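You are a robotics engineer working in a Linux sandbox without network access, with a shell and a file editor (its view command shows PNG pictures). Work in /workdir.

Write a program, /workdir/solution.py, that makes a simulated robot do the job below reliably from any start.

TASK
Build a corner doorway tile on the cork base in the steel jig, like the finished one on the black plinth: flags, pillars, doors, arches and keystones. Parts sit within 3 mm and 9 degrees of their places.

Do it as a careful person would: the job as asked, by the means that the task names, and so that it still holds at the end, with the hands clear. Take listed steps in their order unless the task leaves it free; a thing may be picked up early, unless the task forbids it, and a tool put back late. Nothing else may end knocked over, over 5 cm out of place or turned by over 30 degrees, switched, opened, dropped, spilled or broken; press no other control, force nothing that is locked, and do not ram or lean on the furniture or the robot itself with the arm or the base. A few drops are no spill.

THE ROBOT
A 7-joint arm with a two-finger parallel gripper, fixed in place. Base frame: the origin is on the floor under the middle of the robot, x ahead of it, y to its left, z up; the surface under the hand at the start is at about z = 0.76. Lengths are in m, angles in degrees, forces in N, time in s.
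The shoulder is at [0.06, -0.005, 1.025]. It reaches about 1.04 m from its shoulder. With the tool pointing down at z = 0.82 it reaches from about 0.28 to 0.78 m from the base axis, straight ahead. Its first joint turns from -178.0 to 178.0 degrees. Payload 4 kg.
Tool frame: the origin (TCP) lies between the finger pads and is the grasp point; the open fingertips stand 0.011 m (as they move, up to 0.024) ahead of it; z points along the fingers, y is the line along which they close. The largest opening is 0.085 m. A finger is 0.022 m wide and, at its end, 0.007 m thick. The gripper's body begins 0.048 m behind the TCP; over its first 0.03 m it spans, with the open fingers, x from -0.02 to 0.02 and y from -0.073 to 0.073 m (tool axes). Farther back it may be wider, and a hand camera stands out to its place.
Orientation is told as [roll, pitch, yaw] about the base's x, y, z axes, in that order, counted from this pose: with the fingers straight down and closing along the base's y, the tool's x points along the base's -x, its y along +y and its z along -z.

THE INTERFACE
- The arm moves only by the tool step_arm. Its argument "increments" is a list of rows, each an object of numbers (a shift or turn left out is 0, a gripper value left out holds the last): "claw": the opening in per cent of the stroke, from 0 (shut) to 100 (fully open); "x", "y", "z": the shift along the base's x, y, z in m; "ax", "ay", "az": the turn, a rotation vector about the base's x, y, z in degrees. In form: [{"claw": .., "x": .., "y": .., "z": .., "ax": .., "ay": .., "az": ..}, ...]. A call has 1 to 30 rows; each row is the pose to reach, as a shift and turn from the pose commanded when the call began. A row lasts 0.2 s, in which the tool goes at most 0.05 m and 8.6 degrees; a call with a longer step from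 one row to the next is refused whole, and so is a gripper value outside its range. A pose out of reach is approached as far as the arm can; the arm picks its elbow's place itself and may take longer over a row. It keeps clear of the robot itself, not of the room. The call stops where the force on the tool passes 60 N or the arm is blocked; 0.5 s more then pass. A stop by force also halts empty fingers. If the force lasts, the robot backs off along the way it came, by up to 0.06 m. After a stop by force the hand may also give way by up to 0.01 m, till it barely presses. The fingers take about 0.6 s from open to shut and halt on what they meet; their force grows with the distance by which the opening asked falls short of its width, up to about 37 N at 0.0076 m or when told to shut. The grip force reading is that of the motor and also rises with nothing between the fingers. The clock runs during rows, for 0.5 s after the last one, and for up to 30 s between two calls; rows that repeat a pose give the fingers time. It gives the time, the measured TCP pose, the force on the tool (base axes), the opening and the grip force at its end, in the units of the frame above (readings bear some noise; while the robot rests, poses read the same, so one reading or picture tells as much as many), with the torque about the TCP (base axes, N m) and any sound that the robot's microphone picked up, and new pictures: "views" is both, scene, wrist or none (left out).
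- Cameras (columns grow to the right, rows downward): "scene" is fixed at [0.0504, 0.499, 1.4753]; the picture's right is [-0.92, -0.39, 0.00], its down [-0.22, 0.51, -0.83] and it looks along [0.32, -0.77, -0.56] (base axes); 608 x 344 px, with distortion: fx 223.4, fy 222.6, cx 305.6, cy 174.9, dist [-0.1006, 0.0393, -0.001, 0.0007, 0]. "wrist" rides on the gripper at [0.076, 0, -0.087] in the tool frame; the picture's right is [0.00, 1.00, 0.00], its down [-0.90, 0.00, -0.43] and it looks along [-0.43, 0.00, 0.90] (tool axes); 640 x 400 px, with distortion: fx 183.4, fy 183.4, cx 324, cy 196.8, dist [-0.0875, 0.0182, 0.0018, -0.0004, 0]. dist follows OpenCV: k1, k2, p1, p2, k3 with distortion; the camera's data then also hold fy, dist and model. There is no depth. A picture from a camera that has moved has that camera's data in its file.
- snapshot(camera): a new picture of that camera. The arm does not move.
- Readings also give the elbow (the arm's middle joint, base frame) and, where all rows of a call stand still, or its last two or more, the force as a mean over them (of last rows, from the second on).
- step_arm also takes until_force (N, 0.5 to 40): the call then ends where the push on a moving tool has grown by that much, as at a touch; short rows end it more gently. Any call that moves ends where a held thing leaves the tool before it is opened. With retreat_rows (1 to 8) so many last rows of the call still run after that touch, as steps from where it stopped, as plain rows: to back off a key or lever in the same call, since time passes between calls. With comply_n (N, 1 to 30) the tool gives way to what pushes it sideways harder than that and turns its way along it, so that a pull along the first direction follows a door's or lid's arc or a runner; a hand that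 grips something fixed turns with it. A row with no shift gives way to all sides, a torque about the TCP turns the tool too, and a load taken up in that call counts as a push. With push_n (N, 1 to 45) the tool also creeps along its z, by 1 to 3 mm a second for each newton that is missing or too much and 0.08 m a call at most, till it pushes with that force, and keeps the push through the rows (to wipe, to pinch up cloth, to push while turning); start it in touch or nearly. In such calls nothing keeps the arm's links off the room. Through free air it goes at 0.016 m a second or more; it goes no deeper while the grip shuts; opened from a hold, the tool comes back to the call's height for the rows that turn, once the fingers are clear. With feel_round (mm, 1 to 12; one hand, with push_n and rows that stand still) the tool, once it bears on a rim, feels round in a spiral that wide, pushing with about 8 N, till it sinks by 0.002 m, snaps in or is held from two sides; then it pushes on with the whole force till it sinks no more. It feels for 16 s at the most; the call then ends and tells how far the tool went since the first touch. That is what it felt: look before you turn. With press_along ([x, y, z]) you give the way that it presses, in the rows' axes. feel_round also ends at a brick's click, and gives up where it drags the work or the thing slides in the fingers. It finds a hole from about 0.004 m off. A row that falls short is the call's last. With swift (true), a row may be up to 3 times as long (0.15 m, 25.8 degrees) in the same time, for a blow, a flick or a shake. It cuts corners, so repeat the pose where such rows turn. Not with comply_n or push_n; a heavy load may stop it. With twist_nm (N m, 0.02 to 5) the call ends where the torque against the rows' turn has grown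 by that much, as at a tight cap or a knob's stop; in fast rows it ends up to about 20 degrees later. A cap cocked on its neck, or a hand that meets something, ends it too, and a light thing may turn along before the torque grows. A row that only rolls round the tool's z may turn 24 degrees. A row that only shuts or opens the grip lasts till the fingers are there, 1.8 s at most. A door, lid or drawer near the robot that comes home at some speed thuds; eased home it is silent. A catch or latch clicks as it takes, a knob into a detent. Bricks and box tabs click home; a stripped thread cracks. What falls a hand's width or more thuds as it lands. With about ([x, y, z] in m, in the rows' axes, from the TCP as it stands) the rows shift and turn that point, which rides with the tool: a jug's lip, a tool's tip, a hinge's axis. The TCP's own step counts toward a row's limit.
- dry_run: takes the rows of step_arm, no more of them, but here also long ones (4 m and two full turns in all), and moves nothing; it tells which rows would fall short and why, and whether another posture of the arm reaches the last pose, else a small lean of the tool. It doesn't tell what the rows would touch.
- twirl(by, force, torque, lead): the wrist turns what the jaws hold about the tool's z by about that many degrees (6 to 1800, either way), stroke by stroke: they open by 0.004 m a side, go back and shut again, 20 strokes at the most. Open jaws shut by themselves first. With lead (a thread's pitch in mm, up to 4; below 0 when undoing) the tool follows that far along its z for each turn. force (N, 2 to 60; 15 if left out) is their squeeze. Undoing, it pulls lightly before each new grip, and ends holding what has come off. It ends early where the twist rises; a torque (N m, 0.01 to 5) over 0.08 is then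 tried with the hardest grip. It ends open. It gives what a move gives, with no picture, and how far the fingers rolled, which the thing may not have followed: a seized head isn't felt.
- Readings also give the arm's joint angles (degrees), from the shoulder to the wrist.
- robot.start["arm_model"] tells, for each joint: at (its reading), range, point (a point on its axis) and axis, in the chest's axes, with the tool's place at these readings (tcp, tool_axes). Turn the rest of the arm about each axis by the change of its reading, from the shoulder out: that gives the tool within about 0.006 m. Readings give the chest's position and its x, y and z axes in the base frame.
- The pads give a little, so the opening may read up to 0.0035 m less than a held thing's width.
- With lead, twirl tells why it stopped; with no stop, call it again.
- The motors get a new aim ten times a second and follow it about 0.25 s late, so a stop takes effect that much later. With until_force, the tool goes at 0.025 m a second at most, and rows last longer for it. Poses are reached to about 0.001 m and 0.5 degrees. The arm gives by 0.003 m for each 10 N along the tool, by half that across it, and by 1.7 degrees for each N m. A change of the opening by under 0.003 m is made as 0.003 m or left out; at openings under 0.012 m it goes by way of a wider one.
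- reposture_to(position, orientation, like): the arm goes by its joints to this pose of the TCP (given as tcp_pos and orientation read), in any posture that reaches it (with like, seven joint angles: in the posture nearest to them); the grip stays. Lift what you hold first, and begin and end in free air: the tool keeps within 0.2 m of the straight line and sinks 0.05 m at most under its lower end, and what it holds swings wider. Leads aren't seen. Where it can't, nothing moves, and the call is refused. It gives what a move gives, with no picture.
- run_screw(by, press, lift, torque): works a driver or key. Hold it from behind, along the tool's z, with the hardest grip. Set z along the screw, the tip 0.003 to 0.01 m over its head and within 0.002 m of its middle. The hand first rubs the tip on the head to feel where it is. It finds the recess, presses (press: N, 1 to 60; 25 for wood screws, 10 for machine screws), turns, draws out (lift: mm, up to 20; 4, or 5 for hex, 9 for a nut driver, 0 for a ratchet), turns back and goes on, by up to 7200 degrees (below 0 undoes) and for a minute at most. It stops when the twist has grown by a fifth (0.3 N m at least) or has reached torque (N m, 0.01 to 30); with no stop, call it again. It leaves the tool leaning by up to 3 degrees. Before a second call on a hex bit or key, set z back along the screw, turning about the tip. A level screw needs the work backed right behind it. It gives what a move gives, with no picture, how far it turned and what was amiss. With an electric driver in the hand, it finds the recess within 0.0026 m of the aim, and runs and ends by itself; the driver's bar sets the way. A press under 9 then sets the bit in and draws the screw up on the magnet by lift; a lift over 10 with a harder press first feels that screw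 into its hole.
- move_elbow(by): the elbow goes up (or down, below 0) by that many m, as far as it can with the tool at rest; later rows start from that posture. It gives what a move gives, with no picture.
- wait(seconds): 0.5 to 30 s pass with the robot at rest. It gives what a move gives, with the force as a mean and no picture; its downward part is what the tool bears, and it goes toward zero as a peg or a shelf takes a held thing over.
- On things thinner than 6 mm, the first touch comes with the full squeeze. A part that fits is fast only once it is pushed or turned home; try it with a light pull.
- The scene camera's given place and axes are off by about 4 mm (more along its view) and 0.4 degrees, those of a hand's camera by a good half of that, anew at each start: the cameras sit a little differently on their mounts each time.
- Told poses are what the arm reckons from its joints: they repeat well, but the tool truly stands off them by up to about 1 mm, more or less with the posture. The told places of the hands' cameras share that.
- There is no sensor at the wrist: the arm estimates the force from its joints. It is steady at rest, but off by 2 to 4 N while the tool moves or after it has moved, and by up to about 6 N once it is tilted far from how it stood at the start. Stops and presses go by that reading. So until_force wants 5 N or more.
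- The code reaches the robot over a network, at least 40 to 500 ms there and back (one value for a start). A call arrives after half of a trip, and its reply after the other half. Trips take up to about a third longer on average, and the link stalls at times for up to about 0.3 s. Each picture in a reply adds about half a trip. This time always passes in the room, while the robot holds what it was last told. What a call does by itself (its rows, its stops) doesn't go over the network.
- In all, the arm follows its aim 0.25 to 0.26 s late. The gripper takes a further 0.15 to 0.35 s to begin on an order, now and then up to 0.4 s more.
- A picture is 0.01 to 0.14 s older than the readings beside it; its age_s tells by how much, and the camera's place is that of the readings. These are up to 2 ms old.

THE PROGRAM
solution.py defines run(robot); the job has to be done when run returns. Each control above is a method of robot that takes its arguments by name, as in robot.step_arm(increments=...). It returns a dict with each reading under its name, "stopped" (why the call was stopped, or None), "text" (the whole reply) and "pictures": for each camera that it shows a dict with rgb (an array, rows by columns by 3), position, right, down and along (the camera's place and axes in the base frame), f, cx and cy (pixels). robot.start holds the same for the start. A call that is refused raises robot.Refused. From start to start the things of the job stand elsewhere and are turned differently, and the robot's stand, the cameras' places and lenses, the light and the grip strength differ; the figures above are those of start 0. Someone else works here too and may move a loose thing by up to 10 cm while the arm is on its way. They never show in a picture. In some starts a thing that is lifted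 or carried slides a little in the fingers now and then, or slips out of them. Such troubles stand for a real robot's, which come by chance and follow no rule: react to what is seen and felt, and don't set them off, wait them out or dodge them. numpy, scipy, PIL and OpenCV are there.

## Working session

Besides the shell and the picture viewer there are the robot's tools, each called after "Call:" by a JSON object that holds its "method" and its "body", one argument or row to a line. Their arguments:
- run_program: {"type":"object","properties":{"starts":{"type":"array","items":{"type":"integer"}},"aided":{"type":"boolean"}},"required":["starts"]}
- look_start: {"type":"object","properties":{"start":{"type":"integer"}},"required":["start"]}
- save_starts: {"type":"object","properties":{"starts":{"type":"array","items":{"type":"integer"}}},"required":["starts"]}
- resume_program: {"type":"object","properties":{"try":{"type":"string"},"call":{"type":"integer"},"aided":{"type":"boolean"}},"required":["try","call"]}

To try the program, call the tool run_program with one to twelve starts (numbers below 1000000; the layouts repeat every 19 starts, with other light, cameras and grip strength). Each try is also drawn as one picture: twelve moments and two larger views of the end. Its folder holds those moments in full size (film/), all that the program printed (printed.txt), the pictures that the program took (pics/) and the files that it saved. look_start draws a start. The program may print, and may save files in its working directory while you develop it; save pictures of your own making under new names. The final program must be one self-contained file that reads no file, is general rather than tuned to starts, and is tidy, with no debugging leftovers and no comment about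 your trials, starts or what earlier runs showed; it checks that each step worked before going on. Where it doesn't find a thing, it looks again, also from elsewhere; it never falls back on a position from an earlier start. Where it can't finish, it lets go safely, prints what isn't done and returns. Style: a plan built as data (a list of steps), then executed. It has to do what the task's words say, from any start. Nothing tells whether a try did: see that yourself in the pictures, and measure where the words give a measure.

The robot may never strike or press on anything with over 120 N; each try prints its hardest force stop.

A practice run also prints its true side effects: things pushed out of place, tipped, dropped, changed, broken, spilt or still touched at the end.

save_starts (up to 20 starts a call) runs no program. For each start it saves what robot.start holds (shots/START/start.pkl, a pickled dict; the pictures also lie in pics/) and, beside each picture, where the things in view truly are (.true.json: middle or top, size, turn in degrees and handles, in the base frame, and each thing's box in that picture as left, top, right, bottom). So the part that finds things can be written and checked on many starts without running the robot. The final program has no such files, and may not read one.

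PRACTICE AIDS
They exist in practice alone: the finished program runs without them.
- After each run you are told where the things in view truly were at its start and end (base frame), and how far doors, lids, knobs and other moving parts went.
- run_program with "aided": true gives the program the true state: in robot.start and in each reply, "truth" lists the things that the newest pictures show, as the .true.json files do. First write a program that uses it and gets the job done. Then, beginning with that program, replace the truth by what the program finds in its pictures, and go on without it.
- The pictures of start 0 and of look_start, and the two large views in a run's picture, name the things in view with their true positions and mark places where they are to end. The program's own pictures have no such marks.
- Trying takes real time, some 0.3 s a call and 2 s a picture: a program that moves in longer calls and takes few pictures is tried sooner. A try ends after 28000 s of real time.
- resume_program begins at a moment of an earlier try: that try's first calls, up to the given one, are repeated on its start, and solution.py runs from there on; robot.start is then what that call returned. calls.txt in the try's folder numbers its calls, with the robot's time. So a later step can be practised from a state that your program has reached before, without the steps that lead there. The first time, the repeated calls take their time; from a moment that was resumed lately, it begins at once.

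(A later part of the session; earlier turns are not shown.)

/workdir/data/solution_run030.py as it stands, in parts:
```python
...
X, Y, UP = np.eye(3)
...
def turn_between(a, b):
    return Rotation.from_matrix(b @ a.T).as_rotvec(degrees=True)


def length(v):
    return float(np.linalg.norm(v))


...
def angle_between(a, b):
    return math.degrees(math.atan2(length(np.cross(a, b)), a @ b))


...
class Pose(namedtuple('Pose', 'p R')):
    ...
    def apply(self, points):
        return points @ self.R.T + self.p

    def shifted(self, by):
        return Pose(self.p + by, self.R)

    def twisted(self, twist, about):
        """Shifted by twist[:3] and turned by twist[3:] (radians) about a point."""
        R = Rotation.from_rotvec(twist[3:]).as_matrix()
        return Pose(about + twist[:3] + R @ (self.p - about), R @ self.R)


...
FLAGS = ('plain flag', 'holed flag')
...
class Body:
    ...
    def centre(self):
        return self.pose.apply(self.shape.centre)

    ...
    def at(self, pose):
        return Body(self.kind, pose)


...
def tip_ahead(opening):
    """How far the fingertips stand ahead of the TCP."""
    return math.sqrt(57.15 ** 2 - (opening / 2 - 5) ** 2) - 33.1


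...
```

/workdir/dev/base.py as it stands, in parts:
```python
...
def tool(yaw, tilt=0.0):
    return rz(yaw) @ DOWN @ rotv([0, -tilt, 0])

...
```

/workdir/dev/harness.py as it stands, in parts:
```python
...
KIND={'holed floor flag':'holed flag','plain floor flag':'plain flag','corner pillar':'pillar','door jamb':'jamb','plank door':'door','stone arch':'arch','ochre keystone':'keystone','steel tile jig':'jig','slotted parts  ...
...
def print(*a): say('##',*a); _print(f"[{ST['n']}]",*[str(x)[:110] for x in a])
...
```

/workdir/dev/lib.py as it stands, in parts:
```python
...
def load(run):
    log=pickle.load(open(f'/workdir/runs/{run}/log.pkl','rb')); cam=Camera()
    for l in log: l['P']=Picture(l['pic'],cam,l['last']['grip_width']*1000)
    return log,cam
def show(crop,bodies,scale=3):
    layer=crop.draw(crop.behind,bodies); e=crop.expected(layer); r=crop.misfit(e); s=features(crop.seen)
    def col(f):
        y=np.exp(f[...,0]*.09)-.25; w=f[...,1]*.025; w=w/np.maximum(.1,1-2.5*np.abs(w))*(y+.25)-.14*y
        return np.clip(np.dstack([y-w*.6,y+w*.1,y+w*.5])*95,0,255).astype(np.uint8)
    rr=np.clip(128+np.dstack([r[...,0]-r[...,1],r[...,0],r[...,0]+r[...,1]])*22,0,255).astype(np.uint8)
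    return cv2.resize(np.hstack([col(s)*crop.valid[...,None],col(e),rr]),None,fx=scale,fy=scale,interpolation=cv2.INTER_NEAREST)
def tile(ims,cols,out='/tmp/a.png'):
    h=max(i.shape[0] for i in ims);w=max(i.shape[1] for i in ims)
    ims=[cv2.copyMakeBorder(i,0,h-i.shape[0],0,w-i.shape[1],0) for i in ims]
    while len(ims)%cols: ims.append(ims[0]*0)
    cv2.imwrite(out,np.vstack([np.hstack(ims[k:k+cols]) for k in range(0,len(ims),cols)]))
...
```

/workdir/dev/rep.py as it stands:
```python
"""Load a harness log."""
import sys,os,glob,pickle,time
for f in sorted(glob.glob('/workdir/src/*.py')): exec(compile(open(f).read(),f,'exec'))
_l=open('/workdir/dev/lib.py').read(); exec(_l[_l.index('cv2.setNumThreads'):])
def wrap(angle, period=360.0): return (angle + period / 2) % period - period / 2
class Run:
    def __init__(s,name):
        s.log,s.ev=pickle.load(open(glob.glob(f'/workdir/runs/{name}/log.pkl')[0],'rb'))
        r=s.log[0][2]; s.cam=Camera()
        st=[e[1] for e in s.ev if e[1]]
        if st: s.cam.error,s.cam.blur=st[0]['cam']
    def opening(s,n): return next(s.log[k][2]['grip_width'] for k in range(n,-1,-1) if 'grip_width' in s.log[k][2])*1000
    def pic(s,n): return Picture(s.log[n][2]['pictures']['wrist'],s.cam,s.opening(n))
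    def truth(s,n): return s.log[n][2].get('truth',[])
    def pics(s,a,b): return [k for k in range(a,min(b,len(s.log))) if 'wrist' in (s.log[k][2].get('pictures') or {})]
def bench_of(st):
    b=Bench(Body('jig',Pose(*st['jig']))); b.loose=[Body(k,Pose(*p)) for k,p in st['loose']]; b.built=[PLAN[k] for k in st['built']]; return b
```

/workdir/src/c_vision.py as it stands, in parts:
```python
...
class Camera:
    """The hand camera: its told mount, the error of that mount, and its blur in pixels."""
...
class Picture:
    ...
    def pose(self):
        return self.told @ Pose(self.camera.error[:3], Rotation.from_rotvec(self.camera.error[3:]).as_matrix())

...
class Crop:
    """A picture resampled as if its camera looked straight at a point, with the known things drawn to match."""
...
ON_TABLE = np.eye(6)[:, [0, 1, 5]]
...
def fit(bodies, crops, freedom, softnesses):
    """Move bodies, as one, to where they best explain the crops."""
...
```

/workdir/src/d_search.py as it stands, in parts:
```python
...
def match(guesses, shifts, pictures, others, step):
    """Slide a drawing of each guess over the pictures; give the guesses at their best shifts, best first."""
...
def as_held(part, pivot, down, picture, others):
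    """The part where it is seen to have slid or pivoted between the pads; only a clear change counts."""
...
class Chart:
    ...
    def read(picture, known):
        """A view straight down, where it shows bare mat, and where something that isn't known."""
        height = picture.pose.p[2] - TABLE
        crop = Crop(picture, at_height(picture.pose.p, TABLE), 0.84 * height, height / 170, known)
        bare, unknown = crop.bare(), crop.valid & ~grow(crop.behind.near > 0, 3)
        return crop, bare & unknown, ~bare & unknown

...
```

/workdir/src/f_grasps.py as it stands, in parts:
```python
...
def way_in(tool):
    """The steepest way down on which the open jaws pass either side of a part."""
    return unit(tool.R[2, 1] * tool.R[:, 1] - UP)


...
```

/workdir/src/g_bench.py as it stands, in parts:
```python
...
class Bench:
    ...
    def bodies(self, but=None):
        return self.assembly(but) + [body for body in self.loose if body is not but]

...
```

```bash
cd /workdir; awk -F'[][ ]' '$2>=255 && $2<=600' runs/032_start438/diag.txt | cut -c1-200 | grep -v "  jig q\|    id\|sits" | head -80
```

```text
[259 554s] == first door 0.1s at [205.  -5.  35.] r 533 up [0. 0. 1.] slack 7 direct lean 0
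[265 566s]   examine q 0.57 moved [ 0.2 -0.8  0. ] 1.0 truth d [-1.   1.3  0.5] yaw -0.1 tilt 0
[268 572s]   took w 6.0 hold-nominal [0.2 0.  0.2]
[269 578s] ## first door: stopped in row 23: the held thing left the tool; the commanded pose is now the measured one
[309 645s]   suspects [37. 55. 14.] [202.  -6.  26.] [-24.  36.  31.] [-49. -30.  12.] [-29. -19.  32.] [17. 26. 28.]
[317 677s] survey 61s cpu missing [] built 7 cam [-0.6  1.6  2.5 -0.1  0.   0.4] 0.80 [('doo', 38, 56, 24, 36)]
[317 677s] == first door 1.0s at [38. 56. 24.] r 595 up [-0.1  0.6  0.8] slack 7 turn: close [1. 0. 0.] slants 11 44 -> up [0. 1. 0.] at [-170.    0.    3.]
[323 717s]   examine q 0.67 moved [1.1 0.3 1.3] 3.9 truth d [-0.5  1.   0.8] yaw -0.0 tilt 34
[329 728s]   took w 44.1 hold-nominal [ 0.1  0.  -0.7]
[330 733s] ## first door: stopped in row 21: the held thing left the tool; the commanded pose is now the measured one
[331 736s] ## first door: the door is not in the fingers as it should be
[371 806s]   suspects [-108.   -1.    8.] [-48.  31.  12.] [17. 30. 30.] [-48. -28.  11.] [-1.  2. 23.] [-29. -19.  37.]
[371 806s] survey 18s cpu missing [] built 7 cam [-0.6  1.6  2.5 -0.1  0.   0.4] 0.80 [('doo', -106, -1, 3, 90)]
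[371 806s] == first door 0.2s at [203. -47.  34.] r 491 up [0. 0. 1.] slack 7 direct lean 0
[377 830s]   examine q 0.55 moved [0.2 0.  0. ] 0.8 truth d [-0.9 -0.   0.6] yaw 0.1 tilt 0
[383 839s]   took w 6.0 hold-nominal [0.5 0.  0.1]
[385 846s]   hold same [-0.  0.] 0.0 to seat [  0.4   1.2 102.1] truth d [-0.6 -0.6  0.6] yaw -0.2 tilt 0
[400 875s] == second door 0.6s at [-106.   -1.    3.] r 581 up [0. 1. 0.] slack 7 turn: close [1. 0. 0.] slants 0 0 -> up [0. 1. 0.] at [-170.   -0.    3.]
[406 887s]   examine q 0.73 moved [-0.6 -0.1  0. ] 0.5 truth d [-0.7  0.   0.2] yaw 0.7 tilt 90
[409 893s]   took w 44.1 hold-nominal [0.2 0.  0.2]
[411 897s]   hold same [ 0. -0.] 0.0 to seat [100.2 100.3 -33.9] truth d [-1.7  2.1  0.8] yaw -0.2 tilt 90
[416 905s] == second door 0.3s at [-170.   -0.    3.] r 610 up [0. 1. 0.] slack 7 turn: close [-1. -0. -0.] slants 40 50 -> up [0. 0. 1.] at [-149.  -21.   30.]
[424 924s]   examine q 0.69 moved [-1.7  1.7  0. ] 0.0 truth d [-0.6 -0.3  0.2] yaw 0.0 tilt 90
[430 933s]   took w 44.1 hold-nominal [-0.   0.   0.1]
[433 942s]   hold same [ 0. -0.] -0.0 to seat [ 69.9 100.5  -5. ] truth d [-0.4  0.9 -0.1] yaw -0.1 tilt 0
[438 951s] == second door 0.1s at [-149.  -21.   30.] r 582 up [0. 0. 1.] slack 7 direct lean 0
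[444 964s]   examine q -0.15 moved [-0.7  2.2  0. ] 1.0 truth d [-10.6  26.1 -26.5] yaw 179.0 tilt 90
[444 964s] ## second door: the door is not where it was
[485 1035s]   suspects [-159.  -46.    7.] [ 0. 34. 47.] [ 2.  3. 25.] [-48.  31.  12.] [-47. -28.  11.] [-27. -18.  33.]
[485 1035s] survey 16s cpu missing [] built 8 cam [-0.6  1.6  2.5 -0.1  0.   0.4] 0.80 [('doo', -161, -49, 3, 90)]
[485 1035s] == second door 0.4s at [-161.  -49.    3.] r 563 up [ 0. -1.  0.] slack 7 turn: close [1. 0. 0.] slants 40 50 -> up [0. 0. 1.] at [-149.  -21.   29.]
[491 1059s]   examine q 0.69 moved [0.6 0.5 0. ] 0.2 truth d [-0.7  0.   0.2] yaw 0.2 tilt 90
[497 1068s]   took w 44.1 hold-nominal [ 0.3  0.  -0.1]
[500 1076s]   hold same [-0.  0.] 0.0 to seat [ 70.9 100.4  -5.7] truth d [0.  0.8 0. ] yaw -0.3 tilt 0
[505 1086s] == second door 0.1s at [-149.  -21.   29.] r 582 up [0. 0. 1.] slack 7 direct lean 0
[512 1098s]   examine q 0.59 moved [-0.4  0.8  0. ] 0.5 truth d [ 0.1 -0.5  0.5] yaw 179.5 tilt 0
[515 1104s]   took w 6.0 hold-nominal [0.  0.  0.4]
[517 1109s]   hold same [ 0. -0.] -0.0 to seat [ -0.3   0.2 101.4] truth d [ 0.  -0.1  0.2] yaw -179.9 tilt 1
[531 1136s] == first arch 0.1s at [116.  -8.  13.] r 524 up [0. 0. 1.] slack 7 direct lean 0
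[537 1147s]   examine q 0.79 moved [-0.4 -0.   0. ] 0.3 truth d [0.4 0.5 0.6] yaw -0.4 tilt 0
[540 1153s]   took w 18.9 hold-nominal [-0.   0.   0.3]
[542 1159s]   hold same [ 0. -0.] -0.0 to seat [ 0.4 -0.1 53.1] truth d [-0.3  0.3  0.1] yaw 0.1 tilt 0
[552 1178s] == second arch 0.1s at [ 308. -126.   13.] r 444 up [0. 0. 1.] slack 7 direct lean 0
[558 1190s]   examine q 0.76 moved [-0.7 -0.1  0. ] 0.2 truth d [-0.5  0.5  0.6] yaw -0.5 tilt 0
[564 1200s]   took w 18.9 hold-nominal [-0.   0.  -0.4]
[567 1209s]   hold CHANGED [-0.6 20.6] -2.6 to seat [ 0.1  0.9 32.9] truth d [ 0.3 -0.8  3.5] yaw 0.3 tilt 5
[567 1209s] ## regrasp second arch
[569 1215s]   hold same [-0.  0.] -0.0 to seat [105.5  94.6 -55.5] truth d [-0.  -1.5  2.9] yaw -0.3 tilt 6
[574 1224s] == second arch 0.1s at [-170.   -0.   13.] r 610 up [0. 0. 1.] slack 7 direct lean 0
[580 1232s]   examine q 0.77 moved [ 2.1 -0.8  0. ] 3.0 truth d [-0.4  0.1  0.6] yaw 0.0 tilt 0
[583 1240s]   took w 18.9 hold-nominal [-0.4  0.   0.1]
[585 1244s]   hold same [-0.  0.] 0.0 to seat [-0.7 -0.4 53.1] truth d [-0.2  1.2  0.3] yaw -0.3 tilt 1
[596 1266s] == first keystone 0.1s at [ 126. -116.    8.] r 417 up [0. 0. 1.] slack 7 direct lean 0
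```

```bash
cd /workdir; cat dev/holds.py; cat dev/lib.py | head -40
```

```text
"""Collect in-hand picture sequences with truth from harness logs -> data/holds.pkl"""
exec(open('/workdir/dev/rep.py').read())
out=[]
for run in sys.argv[1:]:
    R=Run(run); seq=None
    for e in R.ev:
        if e[0]=='examine': ex=Body(e[2][0],Pose(*e[2][1]))
        if e[0] not in('took','hold') or not e[1]['held']: continue
        st=e[1]; n=st['n']
        if 'wrist' not in (R.log[n][2].get('pictures') or {}): continue
        P=R.pic(n); kind,h=st['held']; part=Body(kind,P.tool@Pose(*h))
        c=[t for t in R.truth(n) if KIND.get(t['name'])==kind]
        t=min(c,key=lambda t:length(np.array(t['centre'])*1000-part.centre)) if c else None
        d=dict(n=n,pic=R.log[n][2]['pictures']['wrist'],opening=R.opening(n),st=st,c=t and P.tool.inverse().apply(np.array(t['centre'])*1000),tilt=t and t['tilt'],slant=angle_between(P.tool.R[:,2],-UP),z=part.corners[:,2].min()-TABLE,
               atjig=length((part.centre-Pose(*st['jig']).p)[:2])<50)
        if e[0]=='took':
            Rh=Pose(*h).R; h=(P.tool.inverse().apply(ex.centre)*[1,0,1]-Rh@ex.shape.centre,Rh)
        if e[0]=='took': seq=dict(run=run,kind=kind,hold=Pose(*h),cam=(R.cam.mount,R.cam.error,R.cam.blur),shots=[d]); out.append(seq)
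        else: seq['shots'].append(d)
for s in out:
    s['hold']=tuple(s['hold']); s['cam']=(tuple(s['cam'][0]),*s['cam'][1:]); a=s['shots'][0]
    print(s['run'][4:],a['n'],s['kind'],f"sl{a['slant']:.0f} t{a['tilt']}",' | '.join(f"{'J' if d['atjig'] else ''}z{d['z']:.0f} sl{d['slant']:.0f} t{d['tilt']} d({(d['c']-a['c'])[0]:.1f},{(d['c']-a['c'])[2]:.1f})" for d in s['shots'][1:] if d['c'] is not None))
pickle.dump(out,open('/workdir/data/holds_%s.pkl'%sys.argv[1][:3],'wb'))
import glob, pickle, time, os, sys
for f in sorted(glob.glob('/workdir/src/[a-d]_*.py')): exec(compile(open(f).read(), f, 'exec'))
cv2.setNumThreads(1)
np.set_printoptions(precision=2, suppress=True, linewidth=200)
KIND={'holed floor flag':'holed flag','plain floor flag':'plain flag','corner pillar':'pillar','door jamb':'jamb','plank door':'door','stone arch':'arch','ochre keystone':'keystone','steel tile jig':'jig','slotted parts holder':'holder'}
DOWN = np.diag([-1.0, 1.0, -1.0])
def tool_of(r): return Pose(1000*np.array(r['tcp_pos']), Rotation.from_euler('xyz', r['orientation'], degrees=True).as_matrix() @ DOWN)
_a=np.radians(25.5)
MOUNT=Pose(np.array([76.,0,-87]),np.column_stack([[0,1,0],[-np.cos(_a),0,-np.sin(_a)],[-np.sin(_a),0,np.cos(_a)]]))
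def body_of(t): return Body(KIND[t['name']], level_pose(t['centre'][0]*1000,t['centre'][1]*1000,t['foot_top_z'][0]*1000,t['yaw']))
def load(run):
    log=pickle.load(open(f'/workdir/runs/{run}/log.pkl','rb')); cam=Camera()
    for l in log: l['P']=Picture(l['pic'],cam,l['last']['grip_width']*1000)
    return log,cam
def show(crop,bodies,scale=3):
    layer=crop.draw(crop.behind,bodies); e=crop.expected(layer); r=crop.misfit(e); s=features(crop.seen)
    def col(f):
        y=np.exp(f[...,0]*.09)-.25; w=f[...,1]*.025; w=w/np.maximum(.1,1-2.5*np.abs(w))*(y+.25)-.14*y
        return np.clip(np.dstack([y-w*.6,y+w*.1,y+w*.5])*95,0,255).astype(np.uint8)
    rr=np.clip(128+np.dstack([r[...,0]-r[...,1],r[...,0],r[...,0]+r[...,1]])*22,0,255).astype(np.uint8)
    return cv2.resize(np.hstack([col(s)*crop.valid[...,None],col(e),rr]),None,fx=scale,fy=scale,interpolation=cv2.INTER_NEAREST)
def tile(ims,cols,out='/tmp/a.png'):
    h=max(i.shape[0] for i in ims);w=max(i.shape[1] for i in ims)
    ims=[cv2.copyMakeBorder(i,0,h-i.shape[0],0,w-i.shape[1],0) for i in ims]
    while len(ims)%cols: ims.append(ims[0]*0)
    cv2.imwrite(out,np.vstack([np.hstack(ims[k:k+cols]) for k in range(0,len(ims),cols)]))
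RUNS=['011_start100','011_start102','011_start105']+[f'012_start{k}' for k in (101,106,107,112,114,115)]

def load_tex():
    for k in ('plain flag','holed flag','pillar','jamb','arch','door'):
        skin,col,w=pickle.load(open(f'/workdir/data/tex_{k}.pkl','rb')); SHAPES[k].paint(col[cKDTree(skin).query(SHAPES[k].skin)[1]])
def truths(log): return [body_of(t) for t in {(t['name'],tuple(t['centre'])):t for l in log for t in l['truth'] if t['name'] in KIND}.values()]
```

```bash
cd /workdir; export OMP_NUM_THREADS=1 OPENBLAS_NUM_THREADS=1; cat > dev/hold1.py <<'E'
exec(open('/workdir/dev/rep.py').read())
ims=[]
for run,n in [('032_start435',266),('032_start435',332),('032_start438',567)]:
    R=Run(run)
    e=[e for e in R.ev if e[0]=='hold' and e[1]['n']==n][0]
    P=R.pic(n); b=bench_of(e[2])
    kind,h=e[1]['held']; part=Body(kind,P.tool@Pose(*h)); got=Body(kind,P.tool@Pose(*e[2]['held'][1]))
    t=min([t for t in R.truth(n) if KIND.get(t['name'])==kind],key=lambda t:length(np.array(t['centre'])*1000-part.centre))
    dz=t['centre'][2]*1000-0.5-part.centre[2]
    crop=Crop(P,part.centre-8*UP,part.shape.radius+18,0.5,b.bodies())
    tr=part.at(part.pose.shifted(dz*UP))
    print(run,n,dz,[ (round(f.quality,2),round(f.gain)) for f in (fit([x],[crop],ON_TABLE,()) for x in (part,got,tr))])
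    ims+= [show(crop,[got],2),show(crop,[tr],2)]
tile(ims,1,'/workdir/pics/hold1.png')
E
python3 dev/hold1.py
```

```text
032_start435 266 -17.693580297369408 [(np.float32(-0.27), -260), (np.float32(0.46), 468), (np.float32(0.08), 92)]
032_start435 332 -17.345043096840868 [(np.float32(0.05), 51), (np.float32(0.57), 679), (np.float32(0.49), 587)]
032_start438 567 -17.619408645099156 [(np.float32(-0.05), -87), (np.float32(0.56), 963), (np.float32(0.37), 636)]
```

View /workdir/pics/hold1.png

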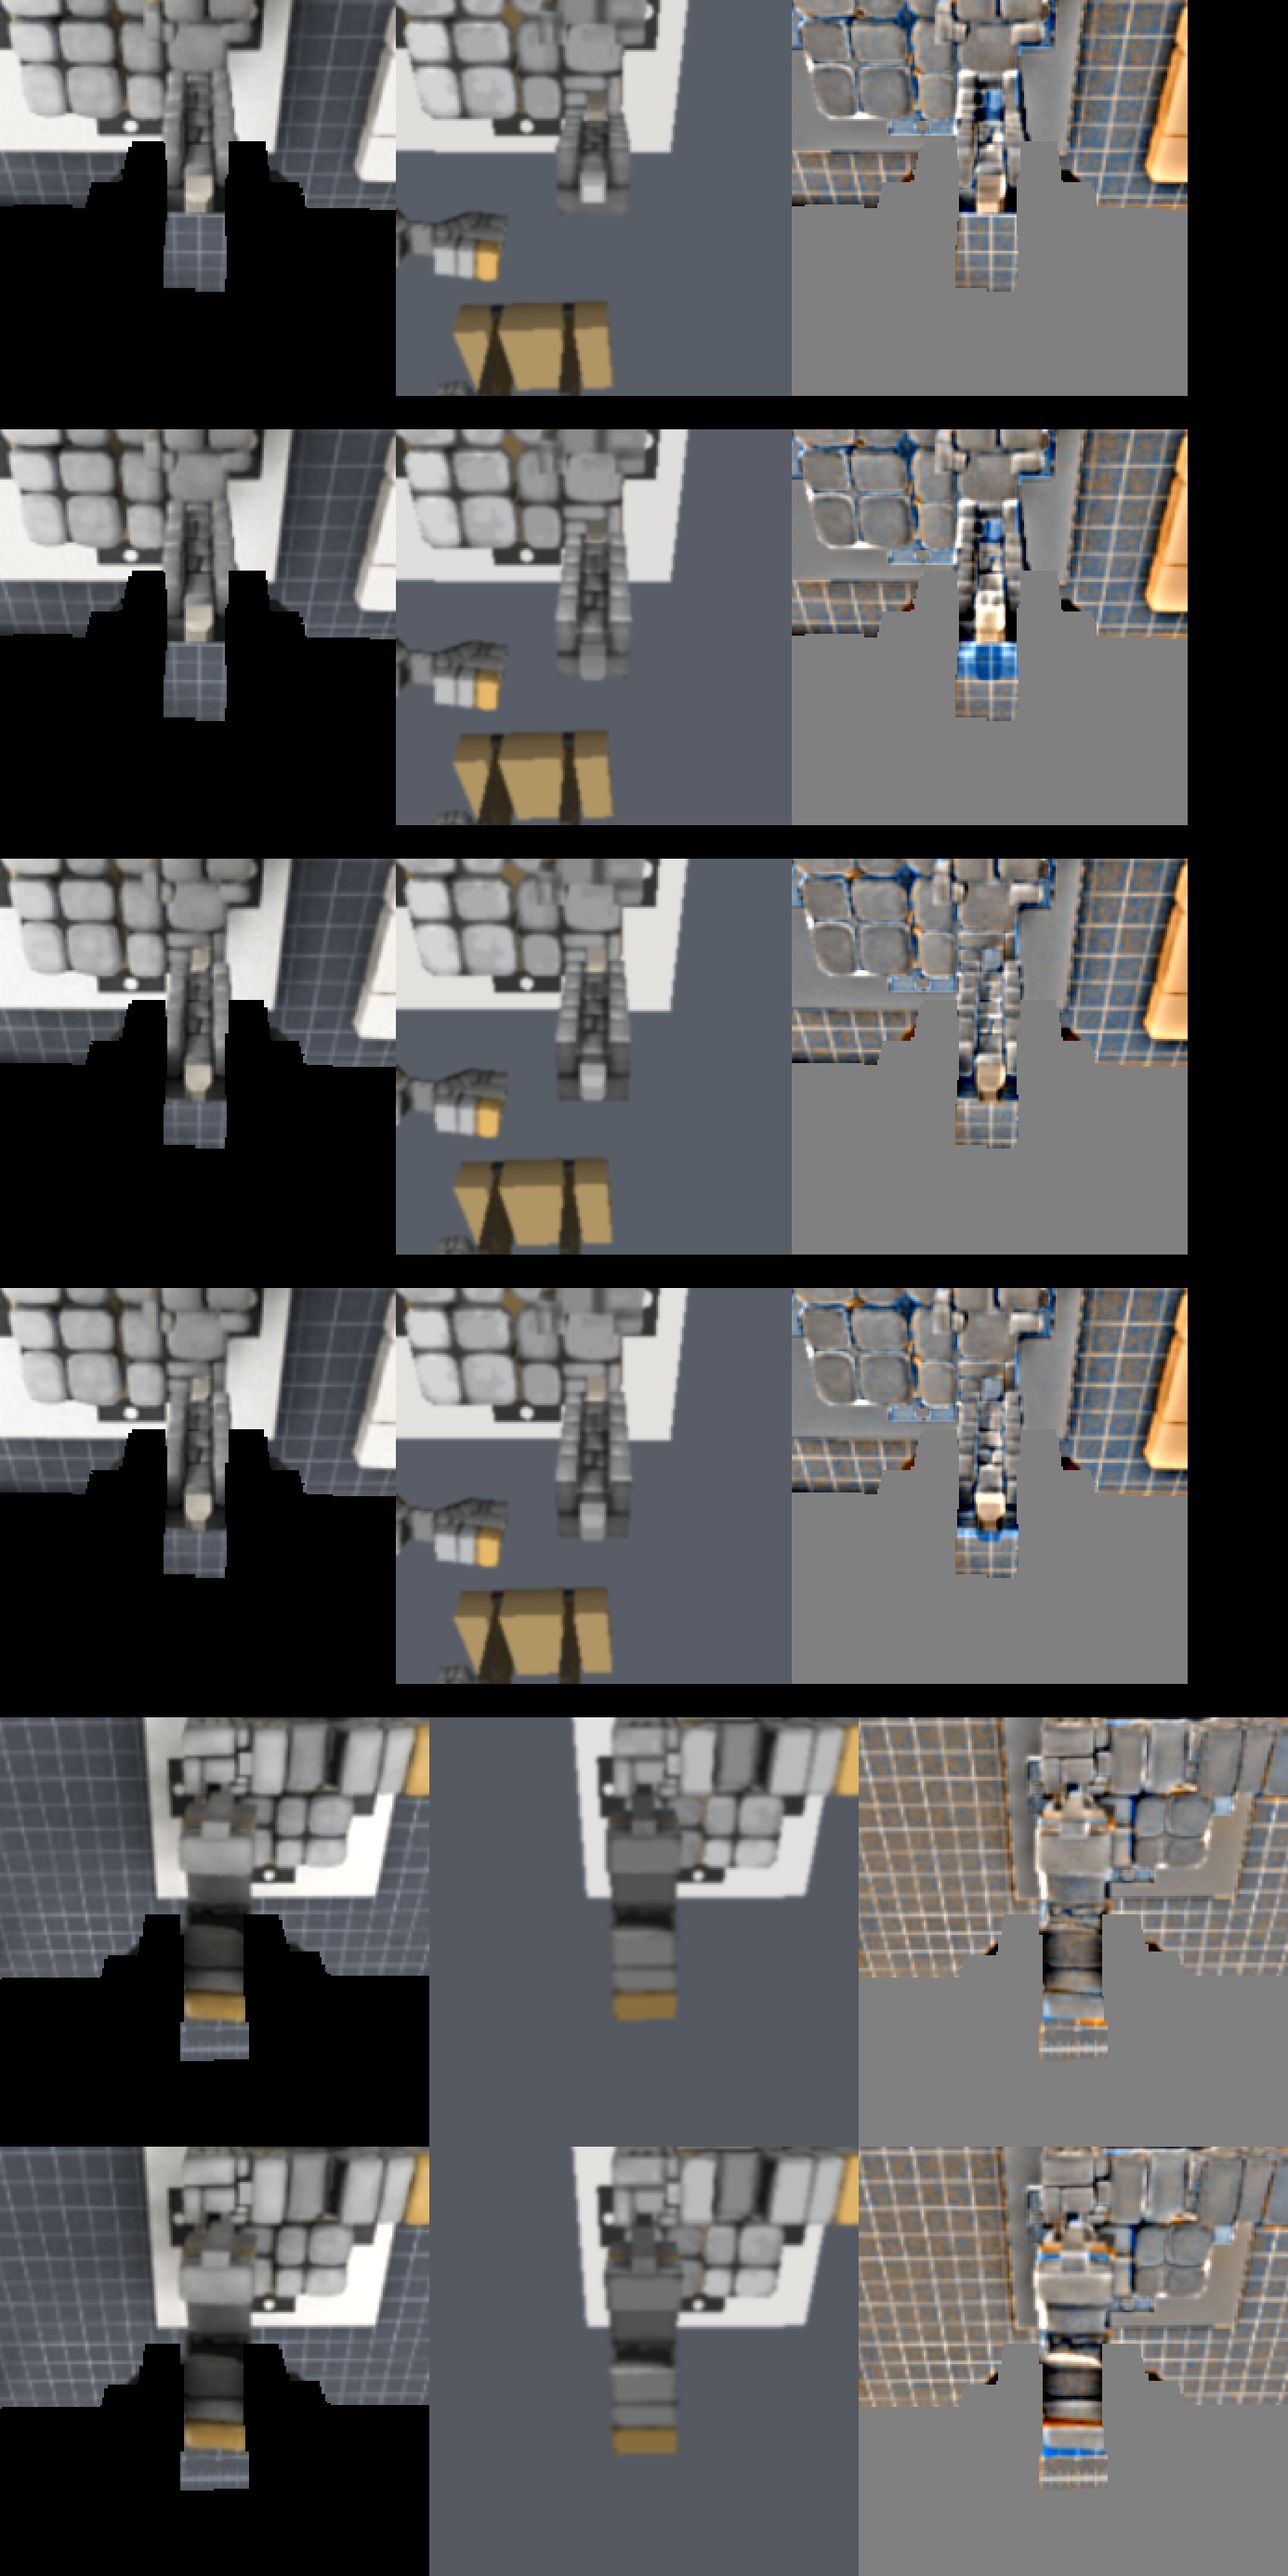

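```bash
cd /workdir; export OMP_NUM_THREADS=1 OPENBLAS_NUM_THREADS=1; cat > dev/hold2.py <<'E'
"""collect first hold measurements with truth"""
exec(open('/workdir/dev/rep.py').read())
out=[]
for run in sorted(os.listdir('/workdir/runs')):
    if int(run[:3])<19 or not os.path.exists(f'/workdir/runs/{run}/log.pkl'): continue
    try: R=Run(run)
    except Exception as ex: print(run,ex); continue
    first=False
    for e in R.ev:
        if e[0]=='took': first=True
        if e[0]!='hold' or not first or not e[1]['held']: continue
        first=False; n=e[1]['n']
        if 'wrist' not in (R.log[n][2].get('pictures') or {}): continue
        P=R.pic(n); kind,h=e[1]['held']; part=Body(kind,P.tool@Pose(*h))
        c=[t for t in R.truth(n) if KIND.get(t['name'])==kind]
        if not c: continue
        t=min(c,key=lambda t:length(np.array(t['centre'])*1000-part.centre))
        d=P.tool.R.T@(np.array(t['centre'])*1000-0.5*UP-part.centre)
        if length(d)>40: continue
        out.append(dict(run=run,n=n,pic=R.log[n][2]['pictures']['wrist'],opening=R.opening(n),st=e[1],d=d,tilt=t['tilt'],tilt0=part.tilt,slant=angle_between(P.tool.R[:,2],-UP)))
print(len(out))
for o in out:
    if length(o['d'][[0,2]])>3 or abs(o['tilt']-o['tilt0'])>4: print(o['run'],o['n'],o['st']['held'][0],o['d'].round(1),o['tilt'],round(o['tilt0']),round(o['slant']))
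pickle.dump(out,open('/workdir/data/holds_all.pkl','wb'))
E
timeout 570 python3 dev/hold2.py
```

```text
1132
019_start324 213 jamb [-3.8 -1.5 17.7] 0 0 1
022_start347 783 keystone [0.8 0.1 1. ] 101 0 58
022_start347 798 keystone [0.1 0.3 0.6] 77 0 0
022_start347 844 keystone [-0.7  0.5  0.9] 78 0 0
022_start347 892 keystone [-1.1  0.   1.7] 78 0 0
022_start347 934 keystone [-0.1 -0.3  1. ] 78 0 0
022_start347 978 keystone [-1.1  0.5  1.4] 78 0 0
022_start347 1020 keystone [-0.4  0.2  1.2] 78 0 0
022_start347 1067 keystone [-0.3  0.3  1.4] 78 0 0
022_start347 1106 keystone [-0.9  0.2  1.2] 78 0 0
022_start347 1151 keystone [-0.4 -0.   1.5] 79 0 1
022_start347 1192 keystone [-0.1  0.5  1.7] 78 0 0
022_start347 1234 keystone [-0.8  0.1  1.2] 78 0 0
022_start347 1282 keystone [-0.5  0.3  0.8] 78 0 0
022_start347 1324 keystone [-0.9  0.2  1. ] 78 0 0
022_start348 608 arch [-5.1  1.5 17.4] 0 0 0
022_start351 66 plain flag [-1.   0.1  0.8] 5 0 20
023_start383 139 holed flag [ 0.6  1.  -0.1] 5 0 10
023_start386 276 pillar [12.7 -1.4 26.8] 8 0 0
024_start394 223 jamb [-7.9  0.2 18.6] 4 0 0
024_start397 319 arch [ 0.3 -0.5 17.9] 0 0 0
025_start405 160 holed flag [ 5.7 -0.3 17.2] 102 90 23
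025_start405 449 door [-0.7 -0.1  0.1] 86 90 1
025_start405 485 door [0.4 0.4 3.7] 0 0 0
025_start406 269 jamb [ 1.1  0.7 16.2] 4 0 0
025_start407 549 door [ 0.6 -0.5  5.9] 0 0 0
025_start408 557 door [0.6 0.3 3. ] 0 0 50
025_start408 672 arch [-9.5 -3.8 22.9] 31 0 0
031_start415 201 pillar [-0.4 -0.  18.9] 3 0 0
031_start428 293 jamb [-0.6  0.5 19.2] 6 0 0
031_start428 459 door [1.1 0.1 3.3] 1 0 1
031_start432 207 pillar [ 2.7 -0.4 19.8] 2 0 0
031_start432 263 jamb [ 0.3  1.2 18.8] 1 0 0
031_start432 290 door [ 0.3 -0.9  4.7] 1 0 0
031_start432 315 door [-0.7  0.6  3.5] 1 0 0
031_start432 416 arch [1.1 0.9 2.8] 0 0 40
032_start431 287 door [-0.3 -0.2  3.8] 1 0 6
032_start435 211 holed flag [-1.6 -0.2  1.1] 5 0 0
032_start435 266 jamb [12.5 -0.2 17.7] 1 0 0
032_start435 332 jamb [ 2.1  0.6 17.3] 3 0 0
032_start435 393 jamb [-1.5 -0.5 16.1] 9 0 0
032_start438 567 arch [ 0.8  0.3 17.6] 5 0 0
032_start439 120 plain flag [-0.4 -0.4 -2.1] 5 0 4
032_start439 312 jamb [-1.6 -0.8  8.3] 7 0 0
```

```bash
cd /workdir; export OMP_NUM_THREADS=1 OPENBLAS_NUM_THREADS=1; cat > dev/hold3.py <<'E'
exec(open('/workdir/dev/rep.py').read())
H=pickle.load(open('/workdir/data/holds_all.pkl','rb'))
def as_held3(part, pivot, down, picture, others):
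    axis, flag = picture.tool.R[:, 1], part.kind in FLAGS
    aside=np.cross(axis,down)
    freedom = np.array([np.r_[down, 0, 0, 0], np.r_[np.cross(axis, part.centre - pivot), axis],np.r_[aside,0,0,0]]).T
    guesses = [part.at(part.pose.twisted(np.r_[0, 0, 0, angle * axis], part.centre)) for angle in np.radians(range(-24, 25, 3))]
    shifts=np.array([a*down+b*aside for a in range(-3,26) for b in range(-14,15)])
    likely = [guess for guess, _ in match(guesses, shifts, [picture], others, 1.0)[:6]]
    crops = [Crop(picture, part.centre + 8 * down, part.shape.radius + 18, 0.5, others)]
    return [fit([start], crops, freedom, (1.5, 1, 0.5, 0, 0, 0,0,0)) for start in likely],crops
for o in H:
    if length(o['d'][[0,2]])<7: continue
    cam=Camera(); cam.error,cam.blur=o['st']['cam']; P=Picture(o['pic'],cam,o['opening']); b=bench_of(o['st'])
    kind,h=o['st']['held']; part=Body(kind,P.tool@Pose(*h)); pivot=P.tool.apply(UP*(tip_ahead(o['opening'])-10))
    def rep(x): return f"({(P.tool.R.T@(x.centre-part.centre))[0]:.1f},{(P.tool.R.T@(x.centre-part.centre))[2]:.1f},{turn_between(part.pose.R,x.pose.R)@P.tool.R[:,1]:.0f})"
    a=as_held(part,pivot,way_in(P.tool),P,b.bodies()); fs,crops=as_held3(part,pivot,way_in(P.tool),P,b.bodies())
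    fa=fit([a],crops,ON_TABLE,())
    print(o['run'],kind,'true',o['d'][[0,2]].round(1),o['tilt'],'| 2dof',rep(a),f'q{fa.quality:.2f} g{fa.gain:.0f}','| 3dof',*[rep(f.body)+f'q{f.quality:.2f} g{f.gain:.0f}' for f in sorted(fs,key=merit,reverse=True)[:3]],flush=True)
E
timeout 570 python3 dev/hold3.py
```

```text
019_start324 jamb true [-3.8 17.7] 0 | 2dof (0.2,14.3,1) q0.53 g567 | 3dof (3.0,10.5,1)q0.47 g510 (2.4,12.5,4)q0.45 g486 (2.7,13.0,7)q0.42 g459
022_start348 arch true [-5.1 17.4] 0 | 2dof (0.4,9.5,6) q0.49 g894 | 3dof (-5.2,17.0,0)q0.61 g1090 (-5.0,16.7,2)q0.59 g1042 (-3.5,15.2,-1)q0.54 g967
023_start386 pillar true [12.7 26.8] 8 | 2dof (-6.5,23.8,-22) q0.13 g85 | 3dof (9.7,33.9,14)q0.37 g409 (9.3,34.1,17)q0.35 g392 (9.3,34.0,18)q0.34 g380
024_start394 jamb true [-7.9 18.6] 4 | 2dof (0.6,9.1,10) q0.28 g279 | 3dof (1.0,8.0,9)q0.26 g261 (1.0,7.7,12)q0.24 g236 (0.6,10.8,23)q0.18 g186
024_start397 arch true [ 0.3 17.9] 0 | 2dof (-0.0,18.1,-0) q0.62 g988 | 3dof (1.6,15.9,1)q0.60 g963 (1.6,15.9,3)q0.60 g961 (1.5,16.0,2)q0.60 g959
025_start405 holed flag true [ 5.7 17.2] 102 | 2dof (-8.8,20.3,22) q-0.30 g-308 | 3dof (4.1,18.7,-15)q0.69 g734 (4.5,18.2,-15)q0.69 g730 (4.3,18.5,-15)q0.66 g717
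025_start406 jamb true [ 1.1 16.2] 4 | 2dof (0.1,19.9,2) q0.56 g512 | 3dof (4.6,18.6,12)q0.45 g421 (4.9,18.6,10)q0.44 g411 (8.6,28.0,17)q0.17 g119
025_start408 arch true [-9.5 22.9] 31 | 2dof (-0.6,14.4,-7) q0.30 g508 | 3dof (-4.4,19.4,-11)q0.33 g535 (-1.6,15.5,-9)q0.31 g519 (-7.3,22.9,3)q0.18 g290
031_start415 pillar true [-0.4 18.9] 3 | 2dof (-0.5,18.9,-2) q0.54 g617 | 3dof (-3.2,23.0,-1)q0.56 g639 (-1.8,19.7,-5)q0.52 g596 (-2.0,19.9,-9)q0.43 g476
031_start428 jamb true [-0.6 19.2] 6 | 2dof (0.1,20.6,1) q0.50 g518 | 3dof (7.5,8.9,1)q0.36 g387 (7.4,9.2,4)q0.32 g342 (7.3,9.2,6)q0.30 g325
031_start432 pillar true [ 2.7 19.8] 2 | 2dof (0.4,20.9,1) q0.56 g646 | 3dof (-2.2,25.9,2)q0.58 g660 (-1.5,24.9,2)q0.56 g644 (-2.3,25.3,1)q0.55 g627
031_start432 jamb true [ 0.3 18.8] 1 | 2dof (0.2,22.2,4) q0.57 g557 | 3dof (8.2,9.7,-1)q0.47 g461 (8.8,11.0,4)q0.41 g409 (8.6,11.7,5)q0.40 g406
032_start435 jamb true [12.5 17.7] 1 | 2dof (2.0,23.3,-17) q0.46 g468 | 3dof (11.7,19.0,-5)q0.47 g567 (12.2,20.3,-5)q0.47 g560 (12.9,23.0,15)q0.45 g571
032_start435 jamb true [ 2.1 17.3] 3 | 2dof (0.4,19.4,-3) q0.56 g676 | 3dof (9.9,19.9,15)q0.24 g298 (10.1,19.5,12)q0.23 g286 (10.2,21.0,20)q0.23 g288
032_start435 jamb true [-1.5 16.1] 9 | 2dof (-1.2,16.1,9) q0.54 g634 | 3dof (-3.2,19.3,12)q0.54 g633 (-3.2,19.0,11)q0.54 g627 (-3.1,18.6,10)q0.54 g624
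032_start438 arch true [ 0.8 17.6] 5 | 2dof (0.0,20.6,-3) q0.56 g961 | 3dof (4.6,14.0,3)q0.50 g881 (11.4,3.8,11)q0.29 g529 (10.3,6.7,3)q0.28 g513
032_start439 jamb true [-1.6  8.3] 7 | 2dof (-0.7,7.6,6) q0.64 g744 | 3dof (-0.4,7.3,6)q0.64 g742 (-1.1,8.3,6)q0.64 g741 (-0.6,7.6,6)q0.64 g741
```

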